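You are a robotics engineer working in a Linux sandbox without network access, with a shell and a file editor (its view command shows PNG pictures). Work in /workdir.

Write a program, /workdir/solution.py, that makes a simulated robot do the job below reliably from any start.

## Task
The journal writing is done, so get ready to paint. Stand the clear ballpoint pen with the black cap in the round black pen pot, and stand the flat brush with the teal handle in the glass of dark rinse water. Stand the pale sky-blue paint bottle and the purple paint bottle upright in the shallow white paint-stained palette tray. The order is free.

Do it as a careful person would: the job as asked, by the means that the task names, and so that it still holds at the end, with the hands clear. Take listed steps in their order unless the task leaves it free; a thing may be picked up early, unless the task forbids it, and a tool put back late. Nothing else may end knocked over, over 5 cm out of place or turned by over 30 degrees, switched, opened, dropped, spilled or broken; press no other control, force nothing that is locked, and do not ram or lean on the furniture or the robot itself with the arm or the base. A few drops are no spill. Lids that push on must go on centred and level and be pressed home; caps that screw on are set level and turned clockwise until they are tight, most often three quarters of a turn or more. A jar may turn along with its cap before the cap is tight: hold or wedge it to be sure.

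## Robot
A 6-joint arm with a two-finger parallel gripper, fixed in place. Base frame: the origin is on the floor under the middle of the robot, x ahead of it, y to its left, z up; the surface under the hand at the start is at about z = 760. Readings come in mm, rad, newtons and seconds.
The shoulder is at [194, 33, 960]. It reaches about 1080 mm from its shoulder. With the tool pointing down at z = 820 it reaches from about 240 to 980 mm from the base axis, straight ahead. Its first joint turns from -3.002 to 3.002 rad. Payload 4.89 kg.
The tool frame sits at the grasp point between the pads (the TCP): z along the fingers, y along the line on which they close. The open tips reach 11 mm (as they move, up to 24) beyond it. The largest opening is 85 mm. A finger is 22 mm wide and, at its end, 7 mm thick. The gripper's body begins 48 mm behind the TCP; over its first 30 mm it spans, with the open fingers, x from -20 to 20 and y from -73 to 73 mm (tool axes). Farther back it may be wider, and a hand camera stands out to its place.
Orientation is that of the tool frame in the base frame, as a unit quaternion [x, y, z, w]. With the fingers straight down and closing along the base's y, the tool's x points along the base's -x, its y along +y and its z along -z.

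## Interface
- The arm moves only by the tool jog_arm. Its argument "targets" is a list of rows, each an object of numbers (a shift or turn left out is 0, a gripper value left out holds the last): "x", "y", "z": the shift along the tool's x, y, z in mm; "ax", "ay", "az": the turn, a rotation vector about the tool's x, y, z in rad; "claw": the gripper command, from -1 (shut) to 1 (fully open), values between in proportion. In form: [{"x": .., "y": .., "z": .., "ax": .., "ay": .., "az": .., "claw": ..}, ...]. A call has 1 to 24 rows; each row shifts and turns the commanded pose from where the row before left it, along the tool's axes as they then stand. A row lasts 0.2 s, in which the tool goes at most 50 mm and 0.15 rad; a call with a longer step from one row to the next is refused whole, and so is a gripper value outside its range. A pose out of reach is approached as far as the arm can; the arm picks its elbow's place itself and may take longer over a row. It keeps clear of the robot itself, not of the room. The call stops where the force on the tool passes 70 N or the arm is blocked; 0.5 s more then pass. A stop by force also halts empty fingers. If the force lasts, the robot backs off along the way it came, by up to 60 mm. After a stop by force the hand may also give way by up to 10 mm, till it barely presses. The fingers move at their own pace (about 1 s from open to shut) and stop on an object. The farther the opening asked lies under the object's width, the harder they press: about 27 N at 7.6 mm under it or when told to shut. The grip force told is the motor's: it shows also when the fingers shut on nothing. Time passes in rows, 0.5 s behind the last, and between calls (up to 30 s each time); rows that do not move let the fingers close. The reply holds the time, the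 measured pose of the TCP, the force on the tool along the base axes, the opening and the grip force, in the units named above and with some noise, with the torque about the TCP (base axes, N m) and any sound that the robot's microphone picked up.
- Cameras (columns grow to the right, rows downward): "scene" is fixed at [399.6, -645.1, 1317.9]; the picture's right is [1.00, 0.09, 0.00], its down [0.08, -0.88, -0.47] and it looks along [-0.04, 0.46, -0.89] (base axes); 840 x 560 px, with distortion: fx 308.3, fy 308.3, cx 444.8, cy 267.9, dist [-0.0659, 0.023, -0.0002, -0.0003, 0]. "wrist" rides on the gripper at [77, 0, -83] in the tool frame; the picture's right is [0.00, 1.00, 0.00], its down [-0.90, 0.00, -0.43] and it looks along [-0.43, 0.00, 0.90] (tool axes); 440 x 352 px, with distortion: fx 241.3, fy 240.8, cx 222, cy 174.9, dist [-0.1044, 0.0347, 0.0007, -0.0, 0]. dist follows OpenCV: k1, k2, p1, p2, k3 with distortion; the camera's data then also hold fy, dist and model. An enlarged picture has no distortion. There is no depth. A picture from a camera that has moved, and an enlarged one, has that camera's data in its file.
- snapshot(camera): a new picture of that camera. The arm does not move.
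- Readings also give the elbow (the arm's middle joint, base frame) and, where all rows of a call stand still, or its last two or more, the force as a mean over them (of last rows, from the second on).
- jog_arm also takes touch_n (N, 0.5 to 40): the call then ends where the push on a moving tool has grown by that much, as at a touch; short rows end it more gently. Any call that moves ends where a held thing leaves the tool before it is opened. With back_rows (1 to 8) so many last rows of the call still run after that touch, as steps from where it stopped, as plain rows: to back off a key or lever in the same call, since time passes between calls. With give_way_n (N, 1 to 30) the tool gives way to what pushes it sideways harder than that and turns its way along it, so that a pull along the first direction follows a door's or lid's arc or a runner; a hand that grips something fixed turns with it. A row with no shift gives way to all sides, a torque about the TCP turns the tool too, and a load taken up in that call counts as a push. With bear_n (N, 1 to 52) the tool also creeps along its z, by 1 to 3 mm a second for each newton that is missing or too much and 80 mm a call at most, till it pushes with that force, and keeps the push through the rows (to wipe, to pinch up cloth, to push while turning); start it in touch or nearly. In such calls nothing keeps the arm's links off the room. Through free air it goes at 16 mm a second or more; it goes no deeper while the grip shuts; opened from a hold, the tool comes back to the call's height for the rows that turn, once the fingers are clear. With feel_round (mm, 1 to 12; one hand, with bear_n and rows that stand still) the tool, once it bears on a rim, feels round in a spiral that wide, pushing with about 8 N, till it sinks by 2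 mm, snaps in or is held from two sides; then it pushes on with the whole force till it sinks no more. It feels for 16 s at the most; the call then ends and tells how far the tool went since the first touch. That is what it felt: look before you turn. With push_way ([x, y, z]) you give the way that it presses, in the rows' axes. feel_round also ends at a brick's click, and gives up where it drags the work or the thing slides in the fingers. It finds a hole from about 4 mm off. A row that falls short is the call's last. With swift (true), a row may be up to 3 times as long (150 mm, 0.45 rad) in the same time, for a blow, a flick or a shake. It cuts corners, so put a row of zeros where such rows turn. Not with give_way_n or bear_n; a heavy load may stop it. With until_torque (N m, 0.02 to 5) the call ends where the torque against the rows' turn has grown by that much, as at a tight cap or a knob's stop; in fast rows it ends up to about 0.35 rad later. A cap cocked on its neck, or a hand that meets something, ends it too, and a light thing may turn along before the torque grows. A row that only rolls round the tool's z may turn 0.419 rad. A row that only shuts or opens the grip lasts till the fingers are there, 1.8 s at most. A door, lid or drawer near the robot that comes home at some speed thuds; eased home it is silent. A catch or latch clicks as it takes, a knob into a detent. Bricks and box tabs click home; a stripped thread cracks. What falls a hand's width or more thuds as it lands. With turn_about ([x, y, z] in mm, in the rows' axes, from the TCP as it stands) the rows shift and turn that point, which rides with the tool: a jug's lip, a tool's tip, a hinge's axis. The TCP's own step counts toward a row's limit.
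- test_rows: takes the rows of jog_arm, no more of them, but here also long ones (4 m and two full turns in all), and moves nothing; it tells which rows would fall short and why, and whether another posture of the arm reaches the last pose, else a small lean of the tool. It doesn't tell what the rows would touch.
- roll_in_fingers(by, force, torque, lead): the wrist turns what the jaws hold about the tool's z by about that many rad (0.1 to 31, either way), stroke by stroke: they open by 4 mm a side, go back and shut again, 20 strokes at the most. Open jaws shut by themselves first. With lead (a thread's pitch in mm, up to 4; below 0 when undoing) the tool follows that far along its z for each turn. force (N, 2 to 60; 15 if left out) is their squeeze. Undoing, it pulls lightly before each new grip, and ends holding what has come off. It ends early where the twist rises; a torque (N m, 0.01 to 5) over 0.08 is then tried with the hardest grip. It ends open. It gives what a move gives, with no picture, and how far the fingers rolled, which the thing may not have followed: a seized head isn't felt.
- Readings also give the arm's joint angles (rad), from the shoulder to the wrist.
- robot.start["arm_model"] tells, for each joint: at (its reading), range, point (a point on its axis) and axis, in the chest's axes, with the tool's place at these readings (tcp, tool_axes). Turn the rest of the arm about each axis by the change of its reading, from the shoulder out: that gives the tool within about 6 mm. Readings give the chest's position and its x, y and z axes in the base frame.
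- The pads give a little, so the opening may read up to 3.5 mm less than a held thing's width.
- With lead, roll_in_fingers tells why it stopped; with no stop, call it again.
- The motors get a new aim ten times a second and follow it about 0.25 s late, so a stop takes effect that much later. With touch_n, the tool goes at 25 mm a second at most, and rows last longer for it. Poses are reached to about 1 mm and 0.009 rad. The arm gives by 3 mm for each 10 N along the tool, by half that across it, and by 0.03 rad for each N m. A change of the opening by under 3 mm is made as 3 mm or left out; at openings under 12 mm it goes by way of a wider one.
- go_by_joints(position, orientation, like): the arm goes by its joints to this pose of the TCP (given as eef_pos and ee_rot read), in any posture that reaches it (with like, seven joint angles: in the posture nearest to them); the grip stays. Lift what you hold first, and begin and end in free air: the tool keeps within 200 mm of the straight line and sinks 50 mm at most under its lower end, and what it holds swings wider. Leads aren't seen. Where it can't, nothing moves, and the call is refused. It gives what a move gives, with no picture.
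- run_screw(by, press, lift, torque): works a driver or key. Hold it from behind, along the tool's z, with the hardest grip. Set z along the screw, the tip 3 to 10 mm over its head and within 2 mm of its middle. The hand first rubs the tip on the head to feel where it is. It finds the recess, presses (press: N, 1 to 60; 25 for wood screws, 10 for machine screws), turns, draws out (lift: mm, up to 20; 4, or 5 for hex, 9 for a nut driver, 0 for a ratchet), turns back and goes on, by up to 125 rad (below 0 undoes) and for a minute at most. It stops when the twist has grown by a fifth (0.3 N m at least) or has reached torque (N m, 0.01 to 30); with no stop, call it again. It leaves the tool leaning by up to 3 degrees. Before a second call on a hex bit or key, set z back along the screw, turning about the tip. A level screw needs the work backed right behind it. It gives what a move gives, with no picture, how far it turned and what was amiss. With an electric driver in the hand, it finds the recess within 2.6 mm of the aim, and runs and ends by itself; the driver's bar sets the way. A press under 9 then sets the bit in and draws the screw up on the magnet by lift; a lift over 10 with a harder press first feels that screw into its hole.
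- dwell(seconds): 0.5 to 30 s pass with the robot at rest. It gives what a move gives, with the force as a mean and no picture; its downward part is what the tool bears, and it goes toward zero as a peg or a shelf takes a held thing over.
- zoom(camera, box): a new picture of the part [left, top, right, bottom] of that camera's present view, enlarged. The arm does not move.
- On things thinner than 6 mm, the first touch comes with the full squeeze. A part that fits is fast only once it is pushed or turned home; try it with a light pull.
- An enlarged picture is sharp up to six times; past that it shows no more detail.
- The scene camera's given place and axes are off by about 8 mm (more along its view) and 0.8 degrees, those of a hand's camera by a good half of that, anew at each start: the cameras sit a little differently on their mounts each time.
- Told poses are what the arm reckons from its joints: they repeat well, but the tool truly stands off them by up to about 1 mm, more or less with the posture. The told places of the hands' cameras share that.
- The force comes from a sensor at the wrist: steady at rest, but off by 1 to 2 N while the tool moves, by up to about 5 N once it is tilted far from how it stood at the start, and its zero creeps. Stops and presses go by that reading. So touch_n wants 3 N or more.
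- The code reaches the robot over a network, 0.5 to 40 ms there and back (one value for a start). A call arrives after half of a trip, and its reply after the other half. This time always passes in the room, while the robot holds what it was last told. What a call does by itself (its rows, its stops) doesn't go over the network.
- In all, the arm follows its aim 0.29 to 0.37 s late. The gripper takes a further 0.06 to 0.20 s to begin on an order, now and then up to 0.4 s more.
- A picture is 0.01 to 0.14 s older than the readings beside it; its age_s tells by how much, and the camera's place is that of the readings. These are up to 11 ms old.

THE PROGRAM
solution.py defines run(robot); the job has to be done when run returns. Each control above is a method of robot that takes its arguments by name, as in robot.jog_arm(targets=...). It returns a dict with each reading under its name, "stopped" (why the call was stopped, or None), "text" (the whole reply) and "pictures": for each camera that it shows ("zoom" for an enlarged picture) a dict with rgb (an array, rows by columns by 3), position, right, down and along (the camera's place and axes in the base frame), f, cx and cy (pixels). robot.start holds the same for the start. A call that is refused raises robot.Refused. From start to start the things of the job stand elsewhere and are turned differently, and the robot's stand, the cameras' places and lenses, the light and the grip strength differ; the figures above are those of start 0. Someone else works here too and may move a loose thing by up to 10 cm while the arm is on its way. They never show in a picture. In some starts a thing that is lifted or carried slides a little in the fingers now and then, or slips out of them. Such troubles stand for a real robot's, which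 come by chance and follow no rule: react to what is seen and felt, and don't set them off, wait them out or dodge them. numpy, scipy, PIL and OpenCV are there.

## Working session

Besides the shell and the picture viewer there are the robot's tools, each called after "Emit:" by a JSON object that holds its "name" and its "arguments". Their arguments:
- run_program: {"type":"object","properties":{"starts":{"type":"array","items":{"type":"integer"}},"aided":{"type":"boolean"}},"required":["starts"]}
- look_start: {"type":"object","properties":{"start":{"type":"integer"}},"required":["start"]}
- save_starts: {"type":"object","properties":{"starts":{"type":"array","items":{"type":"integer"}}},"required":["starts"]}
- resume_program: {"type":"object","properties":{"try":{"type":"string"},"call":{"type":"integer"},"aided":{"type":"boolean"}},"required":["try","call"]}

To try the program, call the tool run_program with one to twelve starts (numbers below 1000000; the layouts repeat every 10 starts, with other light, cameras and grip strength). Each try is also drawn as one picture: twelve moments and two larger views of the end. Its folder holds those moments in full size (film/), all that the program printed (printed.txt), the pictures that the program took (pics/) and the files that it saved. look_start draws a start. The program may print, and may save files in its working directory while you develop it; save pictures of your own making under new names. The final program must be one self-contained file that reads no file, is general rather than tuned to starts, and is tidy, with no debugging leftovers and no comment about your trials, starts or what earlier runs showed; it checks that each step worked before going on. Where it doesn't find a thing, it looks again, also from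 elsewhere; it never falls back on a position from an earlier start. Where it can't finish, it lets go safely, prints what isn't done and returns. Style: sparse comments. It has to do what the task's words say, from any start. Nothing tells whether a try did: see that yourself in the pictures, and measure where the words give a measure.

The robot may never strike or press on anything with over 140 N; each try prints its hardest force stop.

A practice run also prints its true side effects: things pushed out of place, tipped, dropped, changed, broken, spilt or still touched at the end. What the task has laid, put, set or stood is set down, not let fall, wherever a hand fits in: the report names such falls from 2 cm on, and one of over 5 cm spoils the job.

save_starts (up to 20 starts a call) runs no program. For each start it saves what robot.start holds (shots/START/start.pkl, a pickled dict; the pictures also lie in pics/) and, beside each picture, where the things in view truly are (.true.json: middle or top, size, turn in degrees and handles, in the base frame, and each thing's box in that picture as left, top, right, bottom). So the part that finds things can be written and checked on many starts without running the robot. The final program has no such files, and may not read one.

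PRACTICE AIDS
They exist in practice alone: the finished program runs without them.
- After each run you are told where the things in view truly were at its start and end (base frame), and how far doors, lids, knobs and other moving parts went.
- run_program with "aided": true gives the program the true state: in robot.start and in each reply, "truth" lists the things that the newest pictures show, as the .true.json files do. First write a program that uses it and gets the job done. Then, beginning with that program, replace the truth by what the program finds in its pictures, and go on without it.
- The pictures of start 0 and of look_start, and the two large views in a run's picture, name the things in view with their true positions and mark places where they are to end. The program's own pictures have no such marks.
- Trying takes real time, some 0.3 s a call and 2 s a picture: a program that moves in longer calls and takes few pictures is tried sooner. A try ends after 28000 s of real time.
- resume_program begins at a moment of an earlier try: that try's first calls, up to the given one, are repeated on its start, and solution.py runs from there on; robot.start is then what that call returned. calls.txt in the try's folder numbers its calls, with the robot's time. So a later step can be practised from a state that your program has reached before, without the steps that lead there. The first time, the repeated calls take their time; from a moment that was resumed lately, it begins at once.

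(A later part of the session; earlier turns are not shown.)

```bash
cd /workdir/runs/002_start6; ls . pics film; cut -c1-420 printed.txt | head -60; head -12 calls.txt | cut -c1-200
```

```text
.:
calls.txt
film
film.png
pics
printed.txt
solution.py

film:
00_0s.png
01_0s.png
02_6s.png
03_6s.png
04_11s.png
05_11s.png
06_17s.png
07_17s.png
08_24s.png
09_24s.png
10_26s.png
11_26s.png

pics:
000_scene.json
000_scene.png
000_wrist.json
000_wrist.png
004_wrist.json
004_wrist.png
005_zoom.json
005_zoom.png
006_zoom.json
006_zoom.png
011_wrist.json
011_wrist.png
012_zoom.json
012_zoom.png
013_zoom.json
013_zoom.png
018_wrist.json
018_wrist.png
019_zoom.json
019_zoom.png
020_zoom.json
020_zoom.png
025_wrist.json
025_wrist.png
026_zoom.json
026_zoom.png
027_zoom.json
027_zoom.png
031_wrist.json
031_wrist.png
032_zoom.json
032_zoom.png
033_zoom.json
033_zoom.png
038_wrist.json
038_wrist.png
039_zoom.json
039_zoom.png
040_zoom.json
040_zoom.png
/workdir/runs/002_start6 ['Refused', 'start']
{'ballpoint pen': array([ 674., -261.,  768.]), 'pen pot': array([ 439., -506.,  809.]), 'flat brush': array([ 559., -395.,  765.]), 'rinse glass': array([540., -70., 800.]), 'paint bottle': array([873., 253., 807.]), 'palette tray': array([382., -22., 764.]), 'pen cap': array([ 631., -315.,  769.]), 'paint towel': array([ 750., -379.,  774.])}
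jog 1.64 [] None
err [-0.4  0.2  0.1] [ 0.002 -0.    -0.   ] 1.2
jog 1.42 [] None
err [1.  0.2 0. ] [ 0.    -0.004  0.   ] 3.1
jog 0.74 [] None
err [-0.1 -1.  -0.1] [-0.002  0.004  0.   ] 4.3
t: 4.3
eef_pos: [673.9, -262.0, 879.9]
ee_rot: [0.0, 1.0, -0.001, 0.002]
contact_force: [-0.1, 0.1, 1.0]
torque: [-0.01, -0.02, 0.01]
width: 85.2
gripper_force: 0.0
joint angles: [-0.606, 0.538, 0.0, 1.578, 2.121, 1.571, -0.606]
elbow: [242.9, -117.8, 1325.1]
joints allow a turn about the tool's z of: [3.665, -2.443]
chest position: [0.1, 0.1, 959.9]
chest axes: [[1.0, 0.0, -0.0001], [0.0, 1.0, 0.0], [0.0001, 0.0, 1.0]]
snap 1.2722222805023193 dict_keys(['stopped', 'text', 'taken', 'truth', 'pictures']) taken
zoom 0.40456390380859375 {'position': array([ 597. , -261.7,  962.6]), 'right': array([-5.0e-04,  1.0e+00, -1.3e-03]), 'down': array([0.9005, 0.001 , 0.4347]), 'along': array([ 4.347e-01, -9.000e-04, -9.005e-01]), 'f': 221.1, 'cx': 221.9, 'cy': 174.6, 'age_s': 0.041, 'rgb': (351, 440, 3)}
zoom 0.3691997528076172 {'position': array([ 597. , -261.6,  962.7]), 'right': array([-5.0e-04,  1.0e+00, -1.4e-03]), 'down': array([0.9004, 0.001 , 0.4349]), 'along': array([ 0.4349, -0.0011, -0.9004]), 'f': 368.2, 'cx': 223.2, 'cy': 183.6, 'age_s': 0.048, 'rgb': (351, 440, 3)}
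jog 0.87 [] None
err [-0.5  0.4 -0.4] [ 0. -0.  0.] 5.6
jog 1.91 [] None
err [ 0.6 -0.3  0.2] [ 0.004  0.002 -0.   ] 7.0
jog 1.29 [] None
err [-0.7 -0.6  0. ] [-0.004 -0.004  0.   ] 8.3
t: 8.3
eef_pos: [558.3, -395.6, 880.0]
ee_rot: [0.0, 1.0, -0.002, -0.002]
contact_force: [-0.3, -0.5, 1.2]
torque: [0.07, 0.0, 0.0]
width: 85.2
gripper_force: 0.0
joint angles: [-0.881, 0.476, 0.0, 1.677, 2.154, 1.574, -0.881]
elbow: [189.1, -145.9, 1338.2]
joints allow a turn about the tool's z of: [3.84, -2.094]
chest position: [0.1, 0.1, 959.9]
chest axes: [[1.0, 0.0, 0.0], [0.0, 1.0, 0.0001], [0.0, -0.0001, 1.0]]
snap 0.5708348751068115 dict_keys(['stopped', 'text', 'taken', 'truth', 'pictures']) taken
zoom 0.45226144790649414 {'position': array([ 482.2, -394.8,  963.1]), 'right': array([-2.e-04,  1.e+00, -4.e-03]), 'down': array([0.9037, 0.0019, 0.4281]), 'along': array([ 0.4281, -0.0036, -0.9037]), 'f': 221.1, 'cx': 221.9, 'cy': 174.6, 'age_s': 0.028, 'rgb': (351, 440, 3)}
zoom 0.41539692878723145 {'position': array([ 482.3, -394.7,  963.2]), 'right': array([-3.0e-04,  1.0e+00, -4.4e-03]), 'down': array([0.9037, 0.0021, 0.4282]), 'along': array([ 0.4282, -0.004 , -0.9037]), 'f': 368.2, 'cx': 223.2, 'cy': 183.6, 'age_s': 0.025, 'rgb': (351, 440, 3)}
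jog 1.19 [] None
err [0.  0.7 0.6] [0.    0.004 0.   ] 9.6
jog 1.55 [] None
err [-0.7 -0.7 -0.6] [ 0.002  0.004 -0.   ] 11.2
jog 1.06 [] None
err [0.4 0.2 0.3] [ 0.   -0.01  0.  ] 12.0
t: 12.0
eef_pos: [439.4, -505.8, 960.3]
ee_rot: [0.0, 1.0, 0.0, -0.005]
contact_force: [-0.7, -0.7, 0.8]
torque: [0.11, -0.1, 0.0]
width: 85.2
gripper_force: 0.0
joint angles: [-1.136, 0.38, 0.0, 1.588, 1.965, 1.581, -1.136]
elbow: [132.9, -140.1, 1355.1]
joints allow a turn about the tool's z of: [4.189, -1.92]
1 1.2 s jog_arm
2 3.1 s jog_arm
3 4.3 s jog_arm
4 4.3 s snapshot
5 4.3 s zoom
6 4.4 s zoom
7 5.6 s jog_arm
8 7.0 s jog_arm
9 8.3 s jog_arm
10 8.3 s snapshot
11 8.3 s zoom
12 8.4 s zoom
```

View /workdir/runs/002_start6/film.png

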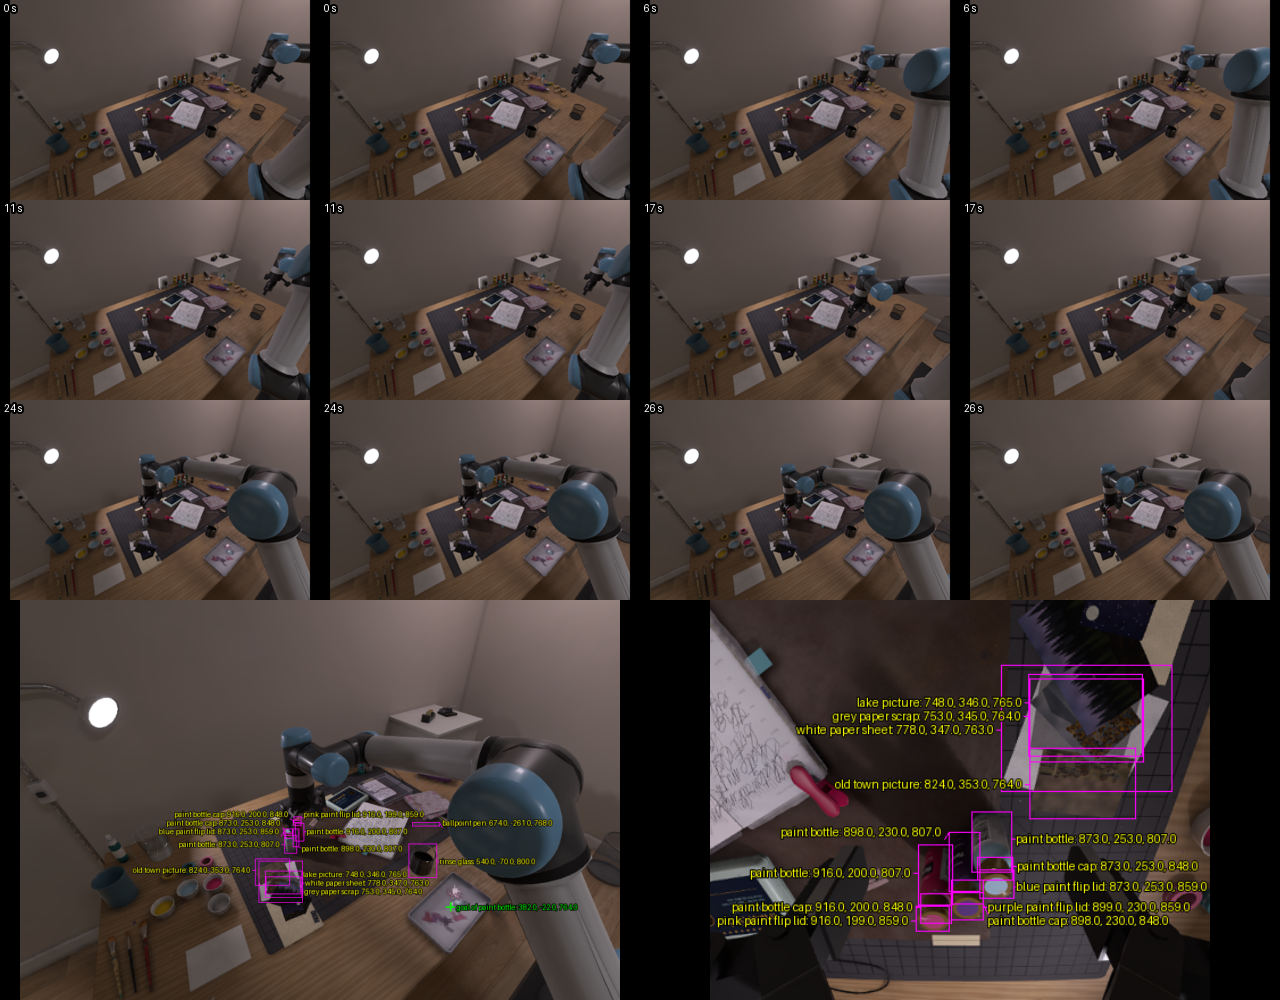

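```bash
cd /workdir; cat > dev/mont.py <<'EOF'
import sys
from PIL import Image, ImageDraw
def mont(files,out,cols=3,scale=1.0,gain=1.0):
    ims=[Image.open(f).convert('RGB') for f in files]
    w=max(i.width for i in ims); h=max(i.height for i in ims)
    w=int(w*scale);h=int(h*scale)
    W=Image.new('RGB',(w*cols,h*((len(ims)+cols-1)//cols)))
    for k,(i,f) in enumerate(zip(ims,files)):
        i=i.resize((int(i.width*scale),int(i.height*scale)),Image.LANCZOS)
        if gain!=1: i=i.point(lambda v:min(255,int(v*gain)))
        ImageDraw.Draw(i).text((3,3),f.split('/')[-1][:-4],fill=(255,255,0))
        W.paste(i,((k%cols)*w,(k//cols)*h))
    W.save(out)
if __name__=='__main__':
    mont(sys.argv[4:],'/tmp/m.png',int(sys.argv[1]),float(sys.argv[2]),float(sys.argv[3]))
EOF
cd runs/002_start6/pics; python3 /workdir/dev/mont.py 4 1.0 1.5 004_wrist.png 006_zoom.png 011_wrist.png 013_zoom.png 018_wrist.png 020_zoom.png 025_wrist.png 027_zoom.png 031_wrist.png 033_zoom.png 038_wrist.png 039_zoom.png; tail -1 ../printed.txt | cut -c1-600
```

```text
{'stopped': None, 'text': 'would fall short: row 1 (row 1: joint 3 at its end (1 is at the shoulder); short by 61.0 mm and 0.0 rad; no clear posture reaches the last pose from here; it does with the tool turned by [0.0, -0.524, 0.0] rad about the base axes)', 'would fall short': 'row 1 (row 1: joint 3 at its end (1 is at the shoulder); short by 61.0 mm and 0.0 rad; no clear posture reaches the last pose from here; it does with the tool turned by [0.0, -0.524, 0.0] rad about the base axes)', 'truth': [{'name': 'ballpoint pen', 'centre': [674.0, -261.0, 768.0], 'size': [7.0, 8.0, 144.0], 'yaw': 
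```

View /tmp/m.png

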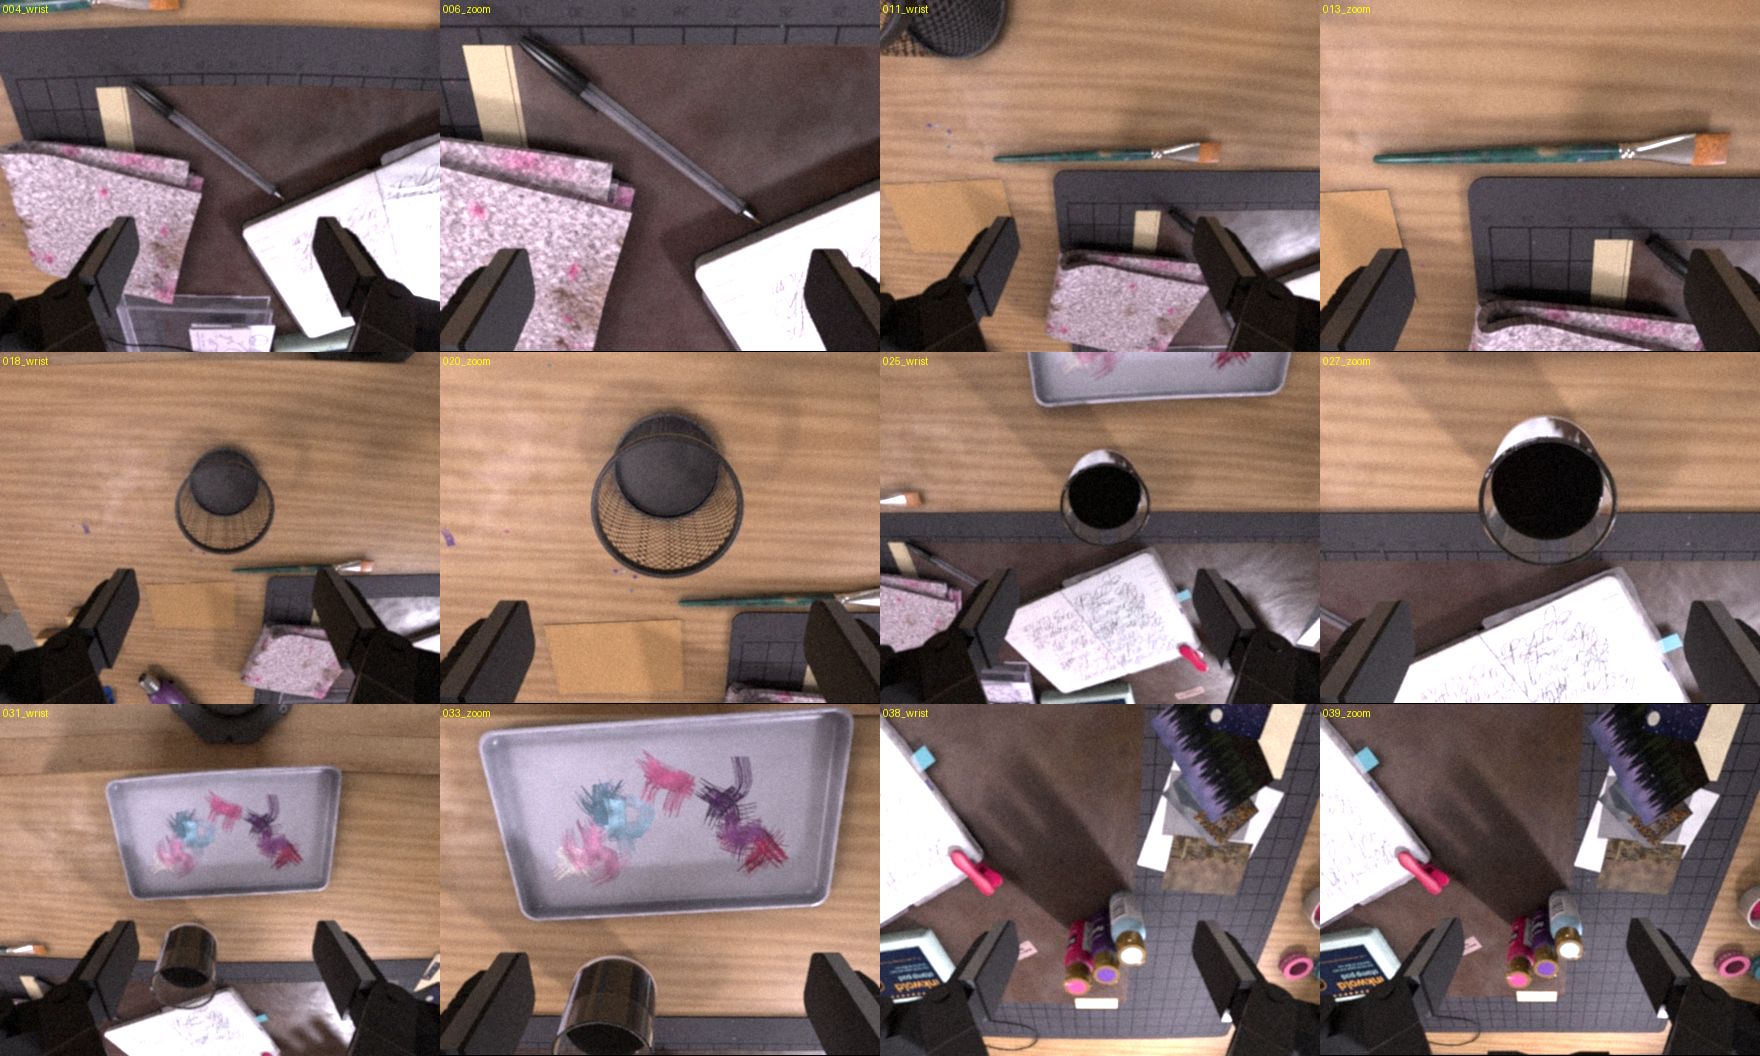

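```bash
cd /workdir && cat > dev/kin.py <<'EOF'
import numpy as np
from scipy.spatial.transform import Rotation as Rot

UP = np.array([0.0, 0.0, 1.0])


def unit(v):
    v = np.asarray(v, float)
    return v / np.maximum(np.linalg.norm(v, axis=-1, keepdims=True), 1e-9)


def wrap(a):
    return (a + np.pi) % (2 * np.pi) - np.pi


def heading(a):
    return np.array([np.cos(a), np.sin(a), 0.0])


def tool_axes(yaw, tilt=0.0, roll=0.0):
    """Fingers down, hand camera opposite to yaw; a positive tilt swings the fingers toward yaw."""
    angles = np.stack(np.broadcast_arrays(yaw, np.pi - np.asarray(tilt), roll), -1)
    return Rot.from_euler('ZYX', angles).as_matrix()


class Chain:
    """Closed-form inverse kinematics, elbow up."""

    def __init__(self, start):
        model = start['arm_model']
        used = [i for i, axis in enumerate(model['axis']) if np.any(axis)]
        pts = np.array(model['point'])[used]
        n = np.array(model['axis'])[used[1]]
        flat = lambda v: np.linalg.norm(v - (v @ n) * n)
        self.base = pts[0] + start['chest position']
        self.limits = np.array(model['range'])[used]
        self.upper, self.fore = flat(pts[2] - pts[1]), flat(pts[3] - pts[2])
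        self.offset = (pts[4] - pts[0]) @ n
        self.link = flat(np.cross(pts[5] - pts[4], np.array(model['axis'])[used[5]]) @ np.cross(np.eye(3), np.array(model['axis'])[used[5]]).T) if False else abs((pts[5] - pts[4]) @ np.array(model['axis'])[used[4]])
        self.hand = (np.array(model['tcp']) - pts[4]) @ np.array(model['axis'])[used[5]]

    def solve(self, p, R):
        """Joint angles, the least room to a limit (rad), and points of the wrist, for arrays of poses."""
        tx, tz = R[..., 0], R[..., 2]
        dot = lambda a, b: np.sum(a * b, -1)
        c = p - self.hand * tz - self.base
        rho = np.maximum(np.hypot(c[..., 0], c[..., 1]), 1.0)
        q1 = np.arctan2(c[..., 1], c[..., 0]) - np.arcsin(np.minimum(self.offset / rho, 1))
        out = np.stack([np.cos(q1), np.sin(q1), 0 * q1], -1)
        n = np.cross(UP, out)
        q5 = np.arccos(np.clip(dot(tz, n), -1, 1))
        pitch = np.arctan2(-dot(tz, out), -tz[..., 2])
        w = out * np.cos(pitch)[..., None] - UP * np.sin(pitch)[..., None]
        knee = c - self.link * w
        r, h = dot(knee, out), knee[..., 2]
        bend = (r * r + h * h - self.upper ** 2 - self.fore ** 2) / (2 * self.upper * self.fore)
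        q3 = np.arccos(np.clip(bend, -1, 1))
        q2 = np.arctan2(r, h) - np.arctan2(self.fore * np.sin(q3), self.upper + self.fore * np.cos(q3))
        q6 = np.arctan2(dot(tx, np.cross(w, tz)), -dot(tx, w))
        q = np.stack([q1, q2, q3, q2 + q3 - pitch, q5, q6], -1)
        room = np.minimum(q - self.limits[:, 0], self.limits[:, 1] - q).min(-1)
        room = np.minimum.reduce([room, q3 - 0.25, np.sin(q5) - 0.3, (r - 130) / 300, (rho - self.offset - 70) / 300])
        return q, room, np.stack([c, knee, knee - self.offset * n], -2) + self.base
EOF
python3 - <<'EOF'
import sys,pickle,numpy as np
sys.path.insert(0,'/workdir/dev')
from kin import *
for i in (0,5,9):
    s=pickle.load(open(f'/workdir/shots/{i}/start.pkl','rb'))
    c=Chain(s); print(c.base,c.upper,c.fore,c.offset,c.link,c.hand)
    print(c.solve(np.array(s['eef_pos']),Rot.from_quat(s['ee_rot']).as_matrix())[:2], s['joint angles'])
print(tool_axes(0).round(2), tool_axes(0,0.5).round(2))
EOF
cat > solution.py <<'EOF'
import sys; sys.path.insert(0,'/workdir/dev')
from kin import *
import time
def pose(r):
    return np.array(r['eef_pos'],float), Rot.from_quat(r['ee_rot']).as_matrix()
class A:
    def __init__(s,robot):
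        s.robot=robot; s.r=robot.start; s.cmd=pose(s.r)
    def go(s,p,R,claw=None,step=45,usecmd=True,**kw):
        p=np.array(p,float)
        p0,R0=s.cmd if usecmd else pose(s.r)
        rv=Rot.from_matrix(R0.T@R).as_rotvec()
        n=int(max(1,np.ceil(np.linalg.norm(p-p0)/step),np.ceil(np.linalg.norm(rv)/0.14)))
        rows=[]
        for i in range(n):
            Ri=R0@Rot.from_rotvec(rv*i/n).as_matrix()
            d=Ri.T@(p-p0)/n
            row=dict(x=d[0],y=d[1],z=d[2],ax=rv[0]/n,ay=rv[1]/n,az=rv[2]/n)
            row={k:float(v) for k,v in row.items()}
            if claw is not None: row['claw']=claw
            rows.append(row)
        for i in range(0,n,24):
            s.r=s.robot.jog_arm(targets=rows[i:i+24],**kw)
        s.cmd=(p,R)
        p1,R1=pose(s.r)
        print('err',np.round(p1-p,1),np.round(Rot.from_matrix(R1.T@R).as_rotvec(),4),s.r['t'],s.r['width'],s.r['stopped'])
def zoomat(robot,P,half):
    c=robot.start['pictures']['scene']; d=P-c['position']
    u=c['cx']+c['f']*(d@c['right'])/(d@c['along']); v=c['cy']+c['f']*(d@c['down'])/(d@c['along'])
    h=half*c['f']/(d@c['along'])
    r=robot.zoom(camera='scene',box=[u-1.5*h,v-h,u+1.5*h,v+h]); print(r['pictures']['zoom']['rgb'].shape, r['pictures']['zoom']['f'])
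def run(robot):
    a=A(robot)
    rng=np.random.default_rng(0)
    print('cmd tracking')
    for k in range(10):
        a.go(np.array([550,0,1000.])+rng.uniform(-40,40,3),tool_axes(*rng.uniform(-.2,.2,3)))
    for k in range(3): a.go(*a.cmd)
    print('measured')
    for k in range(10):
        a.go(np.array([550,0,1000.])+rng.uniform(-40,40,3),tool_axes(*rng.uniform(-.2,.2,3)),usecmd=False)
    for k in range(4): a.go(*a.cmd,usecmd=False)
    c=robot.start['pictures']['scene']
    P=np.array([520,100,1020.])
    d=P-c['position']; az=np.arctan2(d[1],d[0])
    for yaw,claw in ((az+np.pi/2,1),(az,1),(az,-0.2),(az,-1)):
        a.go(P,tool_axes(yaw),usecmd=False)
        a.go(P,tool_axes(yaw),claw=claw)
        zoomat(robot,P+[0,0,70],130)
        robot.snapshot(camera='wrist')
    a.go(P,tool_axes(az+np.pi/2))
    zoomat(robot,P+[0,0,70],130)
EOF
```

```text
[ 6.0e+01 -1.0e-01  9.6e+02] 424.96664402386966 391.99663104198294 133.98068 99.98563999999999 242.00498000000005
(array([-1.32867723,  0.04632105,  1.49232776,  1.54059048,  1.57127585,
       -1.3286777 ]), np.float64(0.6999998850300773)) [-1.328, 0.047, 0.0, 1.492, 1.539, 1.571, -1.33]
[ 6.0e+01 -1.0e-01  9.6e+02] 425.02158669726253 391.99112488744254 134.04038 100.02044999999995 241.98412000000002
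(array([ 0.22744957, -0.2778116 ,  1.93540855,  1.65999793,  1.56930123,
        0.22945137]), np.float64(0.4798413744354163)) [0.229, -0.278, 0.0, 1.936, 1.66, 1.571, 0.229]
[ 5.990e+01 -1.000e-01  9.601e+02] 424.993835375478 391.94400092844836 133.98935999999998 99.99146000000002 242.08182
(array([-0.27731116, -0.08649021,  1.66586827,  1.57773543,  1.56502558,
       -0.2773159 ]), np.float64(0.6999833492664982)) [-0.278, -0.087, 0.0, 1.665, 1.576, 1.566, -0.278]
[[-1.  0.  0.]
 [ 0.  1.  0.]
 [-0.  0. -1.]] [[-0.88  0.    0.48]
 [ 0.    1.    0.  ]
 [-0.48  0.   -0.88]]
```

Emit:
{"name": "run_program", "arguments": {"starts": [5]}}

```text
start 5: the program ran to its end; ended at 44 s after 45 calls; force stops 0; side effects: none; picture: runs/003_start5/film.png
truly, at the start (base frame, mm): ballpoint pen middle [674.0, -211.0, 768.0], turned -130.0 degrees; pen pot middle [368.0, -457.0, 809.0], turned 174.0 degrees; flat brush middle [391.0, -219.0, 765.0], turned -127.0 degrees; rinse glass middle [490.0, 86.0, 800.0], turned -87.0 degrees; paint bottle middle [873.0, 303.0, 807.0], turned 82.0 degrees; palette tray top [434.0, 318.0, 764.0], turned -82.0 degrees; paint bottle middle [898.0, 280.0, 807.0], turned -28.0 degrees; palette tray middle [434.0, 318.0, 769.0], turned -82.0 degrees; pebble picture offcut middle [600.0, 365.0, 764.0], its own corners [[582.0, 377.0, 764.0], [579.0, 361.0, 764.0], [618.0, 353.0, 763.0], [621.0, 369.0, 764.0]], 100% lying open
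truly, at the end (base frame, mm): ballpoint pen middle [674.0, -211.0, 768.0], turned -130.0 degrees; pen pot middle [368.0, -457.0, 809.0], turned 174.0 degrees; flat brush middle [391.0, -219.0, 765.0], turned -127.0 degrees; rinse glass middle [490.0, 86.0, 800.0], turned -87.0 degrees; paint bottle middle [873.0, 303.0, 807.0], turned 82.0 degrees; palette tray top [434.0, 318.0, 764.0], turned -82.0 degrees; paint bottle middle [898.0, 280.0, 807.0], turned -28.0 degrees; journal front pages middle [748.0, 30.0, 771.0], turned to 180.8 degrees (shut 0.0, open 183.0); palette tray middle [434.0, 318.0, 769.0], turned -82.0 degrees; pebble picture offcut middle [600.0, 365.0, 764.0], its own corners [[582.0, 377.0, 764.0], [579.0, 361.0, 764.0], [618.0, 353.0, 763.0], [621.0, 369.0, 764.0]], 100% lying open; pink clip jaw middle [821.0, 124.0, 783.0], turned to 11.9 degrees (shut 0.0, open 34.0); pink clip middle [823.0, 126.0, 771.0], turned -136.0 degrees; cream paper sheet middle [642.0, 413.0, 763.0], its own corners [[571.0, 477.0, 763.0], [564.0, 357.0, 763.0], [713.0, 348.0, 763.0], [721.0, 468.0, 763.0]], 100% lying open; night picture middle [655.0, 409.0, 764.0], its own corners [[635.0, 443.0, 764.0], [625.0, 384.0, 764.0], [674.0, 376.0, 764.0], [685.0, 435.0, 764.0]], 100% lying open; written journal page middle [812.0, -88.0, 775.0], turned to -0.0 degrees (shut 0.0, open 181.0); tree picture middle [697.0, 392.0, 765.0], its own corners [[722.0, 462.0, 764.0], [623.0, 385.0, 764.0], [671.0, 322.0, 763.0], [770.0, 398.0, 766.0]], 100% lying open
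truly, parts that move: journal front pages turns from 0 (shut) to 183 (open) degrees: 180.8 at the start, 180.8 to 180.8 on the way, 180.8 at the end; written journal page turns from 0 (shut) to 181 (open) degrees: -0 at the start, -0 to -0 on the way, -0 at the end; pink clip jaw turns from 0 (shut) to 34 (open) degrees: 11.9 at the start, 11.9 to 11.9 on the way, 11.9 at the end; blue paint flip lid turns from 0 (shut) to 150 (open) degrees: -0 at the start, -0 to -0 on the way, -0 at the end
cmd tracking
err [-0.2 -0.9  0.1] [ 0.0016 -0.0043  0.0027] 2.0 85.2 None
err [ 0.6 -0.2  0.4] [-0.0067  0.0051  0.0038] 3.5 85.2 None
err [ 0.2 -0.3  0.5] [ 0.0035 -0.002  -0.0038] 4.7 85.2 None
err [ 0.5 -0.   0. ] [-0.0017  0.0047  0.0039] 5.7 85.2 None
err [ 0.2  0.3 -0.2] [-0.0032  0.0002  0.0026] 6.9 85.2 None
err [0.3 0.3 0.5] [-0.0022 -0.0008 -0.0029] 7.9 85.2 None
err [-0.5  0.2 -0.1] [-0.0043  0.0056 -0.0019] 8.9 85.2 None
err [-0.2  0.2  0.1] [0.0011 0.005  0.0016] 10.1 85.2 None
err [-0.5 -0.1  0.2] [0.0005 0.001  0.0023] 11.5 85.2 None
err [ 0.2 -0.6 -0.3] [-0.0003  0.0035  0.0021] 12.7 85.2 None
err [-0.1 -0.4 -0.3] [-0.0023  0.0055  0.0002] 13.5 85.2 None
err [-0.1 -0.4 -0.2] [-0.0023  0.0055  0.0002] 14.3 85.2 None
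err [-0.1 -0.4 -0.3] [-0.0023  0.0055  0.0002] 15.1 85.2 None
measured
err [-0.4  0.7  0.7] [-0.0002 -0.0064  0.0074] 16.1 85.2 None
err [ 0.4 -0.1 -0.1] [-0.0021 -0.0002 -0.0067] 17.1 85.2 None
err [ 0.2  0.3 -0.7] [ 0.0084 -0.0008  0.0024] 17.9 85.2 None
err [-0.3 -0.7  0.3] [-0.0058  0.0063 -0.0006] 19.0 85.2 None
err [-0.3  0.5  0.7] [ 0.0007 -0.0028 -0.0028] 20.1 85.2 None
err [0.4 0.5 0.3] [ 0.0038 -0.0015  0.0033] 21.4 85.2 None
err [ 0.1 -0.3  0.5] [-0.0027  0.007  -0.0059] 22.6 85.2 None
err [-0.7  0.5 -1.1] [ 0.0003 -0.004   0.0069] 23.8 85.2 None
err [-0.  -0.3  0.2] [-0.0016  0.0031  0.0012] 25.1 85.2 None
err [ 0.7  0.1 -0.4] [ 0.0006 -0.008  -0.0062] 26.2 85.2 None
err [ 0.4  0.2 -0.4] [-0.0018  0.0014  0.0048] 27.0 85.2 None
err [-1.3 -0.3  0.9] [-0.0003  0.0017 -0.0013] 27.8 85.2 None
err [ 0.2  0.1 -0.1] [-0.0026  0.0022 -0.0051] 28.6 85.2 None
err [ 0.2  0.1 -0.1] [0.0002 0.0012 0.0047] 29.4 85.2 None
err [-0.3  0.2 -0.1] [0.0019 0.0007 0.0008] 31.4 85.2 None
err [-0.1  0.3  0. ] [0.0019 0.0007 0.0008] 32.2 85.2 None
(564, 840, 3) 1417.8
err [ 0.2 -0.3  0.1] [-0.0018  0.0008  0.0009] 35.2 85.2 None
err [-0.1 -0.1  0.2] [-0.0018  0.0008  0.0046] 36.0 85.2 None
(564, 840, 3) 1417.8
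err [-0.1 -0.1  0.2] [-0.0027 -0.001  -0.0035] 36.9 85.2 None
err [-0.1 -0.1  0.2] [-0.0027 -0.001  -0.0035] 38.5 34.4 None
(564, 840, 3) 1417.8
err [-0.1 -0.1  0.2] [ 0.0073 -0.0034 -0.0035] 39.4 34.4 None
err [-0.1 -0.1  0.2] [ 0.0073 -0.0034 -0.0035] 40.6 0.0 None
(564, 840, 3) 1417.8
err [-0.2 -0.1 -0.1] [0.0068 0.0046 0.0034] 43.7 0.0 None
(564, 840, 3) 1417.8
```

```bash
cd /workdir/runs/003_start5/pics; ls *zoom.png *wrist.png; python3 - <<'EOF'
import glob,json,sys,numpy as np,cv2
sys.path.insert(0,'/workdir/dev')
from kin import *
fs=sorted(glob.glob('*zoom.png'))
P=np.array([520,100,1020.])
c=json.load(open('000_scene.json')); d=P-c['position']; az=np.arctan2(d[1],d[0])
out=[]
for f,yaw in zip(fs,(az+np.pi/2,az,az,az,az+np.pi/2)):
    im=cv2.imread(f); c=json.load(open(f[:-3]+'json'))
    R=tool_axes(yaw); k=0 if yaw!=az else 1
    u,v=np.meshgrid(np.arange(-140,140,.5),np.arange(-220,50,.5))
    X=P+u[...,None]*R[:,k]+v[...,None]*R[:,2]-c['position']
    z=X@np.array(c['along'])
    o=cv2.remap(im,(c['cx']+c['f']*(X@np.array(c['right']))/z).astype('f4'),(c['cy']+c['f']*(X@np.array(c['down']))/z).astype('f4'),1)
    o=(255*(o/255.)**0.55).astype('u1')
    for a in range(-140,141,20): 
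        for b in range(-220,51,20): cv2.circle(o,((a+140)*2,(b+220)*2),2 if a and b else 3,(0,255,255) if a and b else (0,0,255),-1)
    out.append(o)
cv2.imwrite('/tmp/m.png',np.vstack([np.hstack(out[:3]),np.hstack(out[3:]+[cv2.resize(np.vstack([cv2.imread(f) for f in sorted(glob.glob('*wrist.png'))[-2:]]),(560,540))])]))
EOF
```

```text
000_wrist.png
035_zoom.png
036_wrist.png
040_zoom.png
041_wrist.png
044_zoom.png
045_wrist.png
049_zoom.png
050_wrist.png
052_zoom.png
```

View /tmp/m.png

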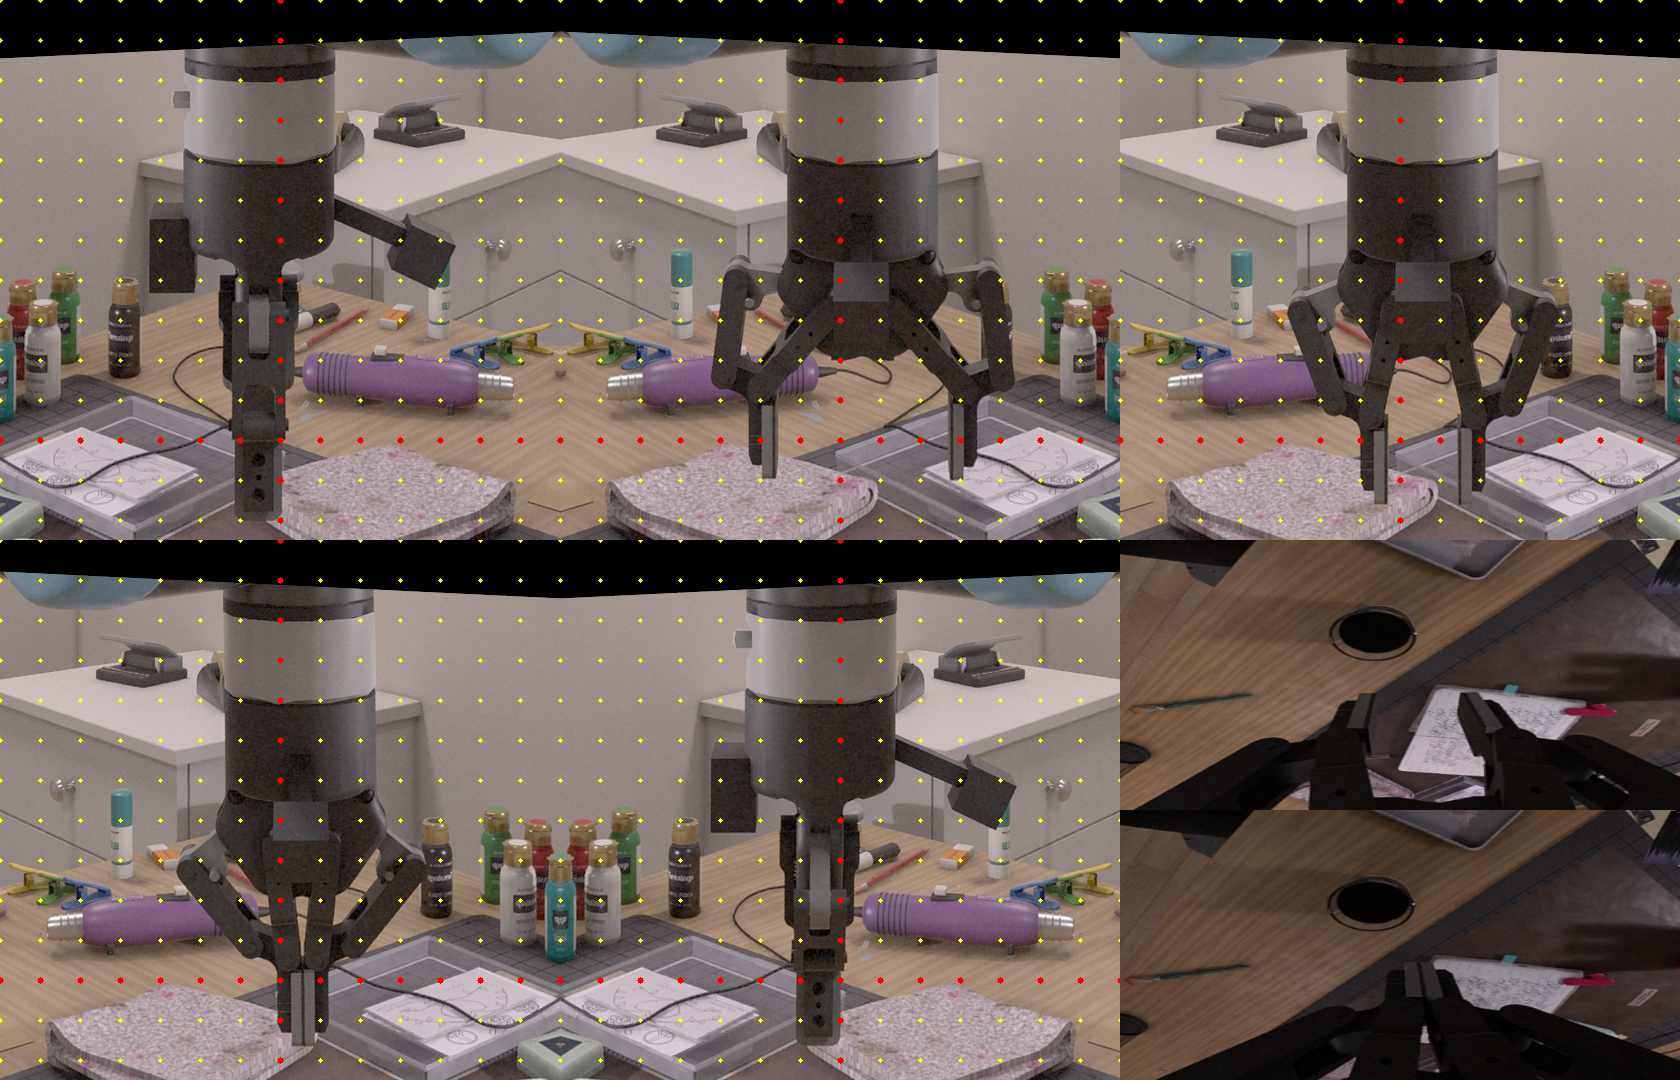

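```bash
cd /workdir && python3 - <<'EOF'
import re
s=open('dev/kin.py').read()
a=s.index("        self.link = flat(np.cross"); b=s.index("        self.hand =")
s=s[:a]+"        self.link = abs((pts[5] - pts[4]) @ np.array(model['axis'])[used[4]])\n"+s[b:]
open('dev/kin.py','w').write(s)
EOF
cat > dev/simple.py <<'EOF'
from kin import *
def pose(r):
    return np.array(r['eef_pos'],float), Rot.from_quat(r['ee_rot']).as_matrix()
class A:
    def __init__(s,robot):
        s.robot=robot; s.r=robot.start; s.cmd=pose(s.r)
    def go(s,p,R,claw=None,step=45,**kw):
        p=np.array(p,float)
        p0,R0=s.cmd
        rv=Rot.from_matrix(R0.T@R).as_rotvec()
        n=int(max(1,np.ceil(np.linalg.norm(p-p0)/step),np.ceil(np.linalg.norm(rv)/0.14)))
        rows=[]
        for i in range(n):
            Ri=R0@Rot.from_rotvec(rv*i/n).as_matrix()
            d=Ri.T@(p-p0)/n
            row=dict(x=d[0],y=d[1],z=d[2],ax=rv[0]/n,ay=rv[1]/n,az=rv[2]/n)
            row={k:float(v) for k,v in row.items()}
            if claw is not None: row['claw']=claw
            rows.append(row)
        for i in range(0,n,24):
            s.r=s.robot.jog_arm(targets=rows[i:i+24],**kw)
        s.cmd=(p,R)
        p1,R1=pose(s.r)
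        if s.r['stopped'] or np.linalg.norm(p1-p)>2: print('err',np.round(p1-p,1),s.r['t'],s.r['stopped'])
EOF
cat > solution.py <<'EOF'
import sys; sys.path.insert(0,'/workdir/dev')
from simple import *
def run(robot):
    a=A(robot)
    a.go([550,-100,1000],tool_axes(0))
    a.go([550,-100,1000],tool_axes(-1.2))
    a.go([550,-200,1000],tool_axes(-1.8,1.45))
    robot.snapshot(camera='wrist')
    a.go([550,-200,1000],tool_axes(-2.6,1.45))
    robot.snapshot(camera='wrist')
EOF
```

```text
(no output)
```

Emit:
{"name": "run_program", "arguments": {"starts": [0]}}

```text
start 0: the program ran to its end; ended at 10 s after 6 calls; force stops 0; side effects: none; picture: runs/004_start0/film.png
truly, at the start (base frame, mm): ballpoint pen middle [363.0, -661.0, 768.0], turned -175.0 degrees; pen pot middle [161.0, -467.0, 809.0], turned -179.0 degrees; flat brush middle [14.0, -586.0, 765.0], turned 49.0 degrees; rinse glass middle [424.0, -341.0, 800.0], turned 29.0 degrees; paint bottle middle [867.0, -438.0, 807.0], turned 37.0 degrees; palette tray top [606.0, -57.0, 764.0], turned -112.0 degrees; paint bottle middle [869.0, -473.0, 807.0], turned -73.0 degrees; pen cap middle [295.0, -669.0, 769.0], turned -175.0 degrees
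truly, at the end (base frame, mm): ballpoint pen middle [363.0, -661.0, 768.0], turned -175.0 degrees; pen pot middle [161.0, -467.0, 809.0], turned -179.0 degrees; flat brush middle [14.0, -586.0, 765.0], turned 49.0 degrees; rinse glass middle [424.0, -341.0, 800.0], turned 29.0 degrees; paint bottle middle [867.0, -438.0, 807.0], turned 37.0 degrees; palette tray top [606.0, -57.0, 764.0], turned -112.0 degrees; paint bottle middle [869.0, -473.0, 807.0], turned -73.0 degrees; palette tray middle [606.0, -57.0, 769.0], turned -112.0 degrees; pebble picture offcut middle [718.0, -202.0, 764.0], its own corners [[713.0, -180.0, 764.0], [700.0, -189.0, 764.0], [723.0, -223.0, 763.0], [736.0, -214.0, 764.0]], 100% lying open; cream paper sheet middle [781.0, -198.0, 763.0], its own corners [[776.0, -102.0, 763.0], [687.0, -181.0, 763.0], [786.0, -293.0, 763.0], [876.0, -214.0, 763.0]], 100% lying open; night picture middle [788.0, -209.0, 764.0], its own corners [[798.0, -171.0, 764.0], [749.0, -205.0, 764.0], [777.0, -246.0, 764.0], [827.0, -212.0, 764.0]], 100% lying open; tree picture middle [805.0, -251.0, 765.0], its own corners [[872.0, -219.0, 764.0], [748.0, -203.0, 764.0], [738.0, -282.0, 763.0], [862.0, -299.0, 766.0]], 100% lying open; lake picture middle [844.0, -284.0, 765.0], its own corners [[890.0, -249.0, 764.0], [795.0, -254.0, 764.0], [798.0, -319.0, 764.0], [893.0, -314.0, 764.0]], 100% lying open; grey paper scrap middle [847.0, -289.0, 764.0], its own corners [[861.0, -229.0, 764.0], [786.0, -296.0, 764.0], [833.0, -348.0, 764.0], [907.0, -281.0, 764.0]], 100% lying open; white paper sheet middle [866.0, -305.0, 763.0], its own corners [[892.0, -219.0, 763.0], [779.0, -283.0, 764.0], [840.0, -391.0, 763.0], [954.0, -327.0, 763.0]], 100% lying open;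 blue paint flip lid middle [867.0, -438.0, 859.0], turned to -0.0 degrees (shut 0.0, open 150.0)
truly, parts that move: blue paint flip lid turns from 0 (shut) to 150 (open) degrees: -0 at the start, -0 to -0 on the way, -0 at the end
err [ 0.3 32.1  0.4] 8.1 None
err [-0.1 32.5  0.3] 10.0 None
```

```bash
cd /workdir/runs/004_start0/pics; python3 /workdir/dev/mont.py 2 1.6 1.5 $(ls *wrist.png | tail -2)
```

```text
(no output)
```

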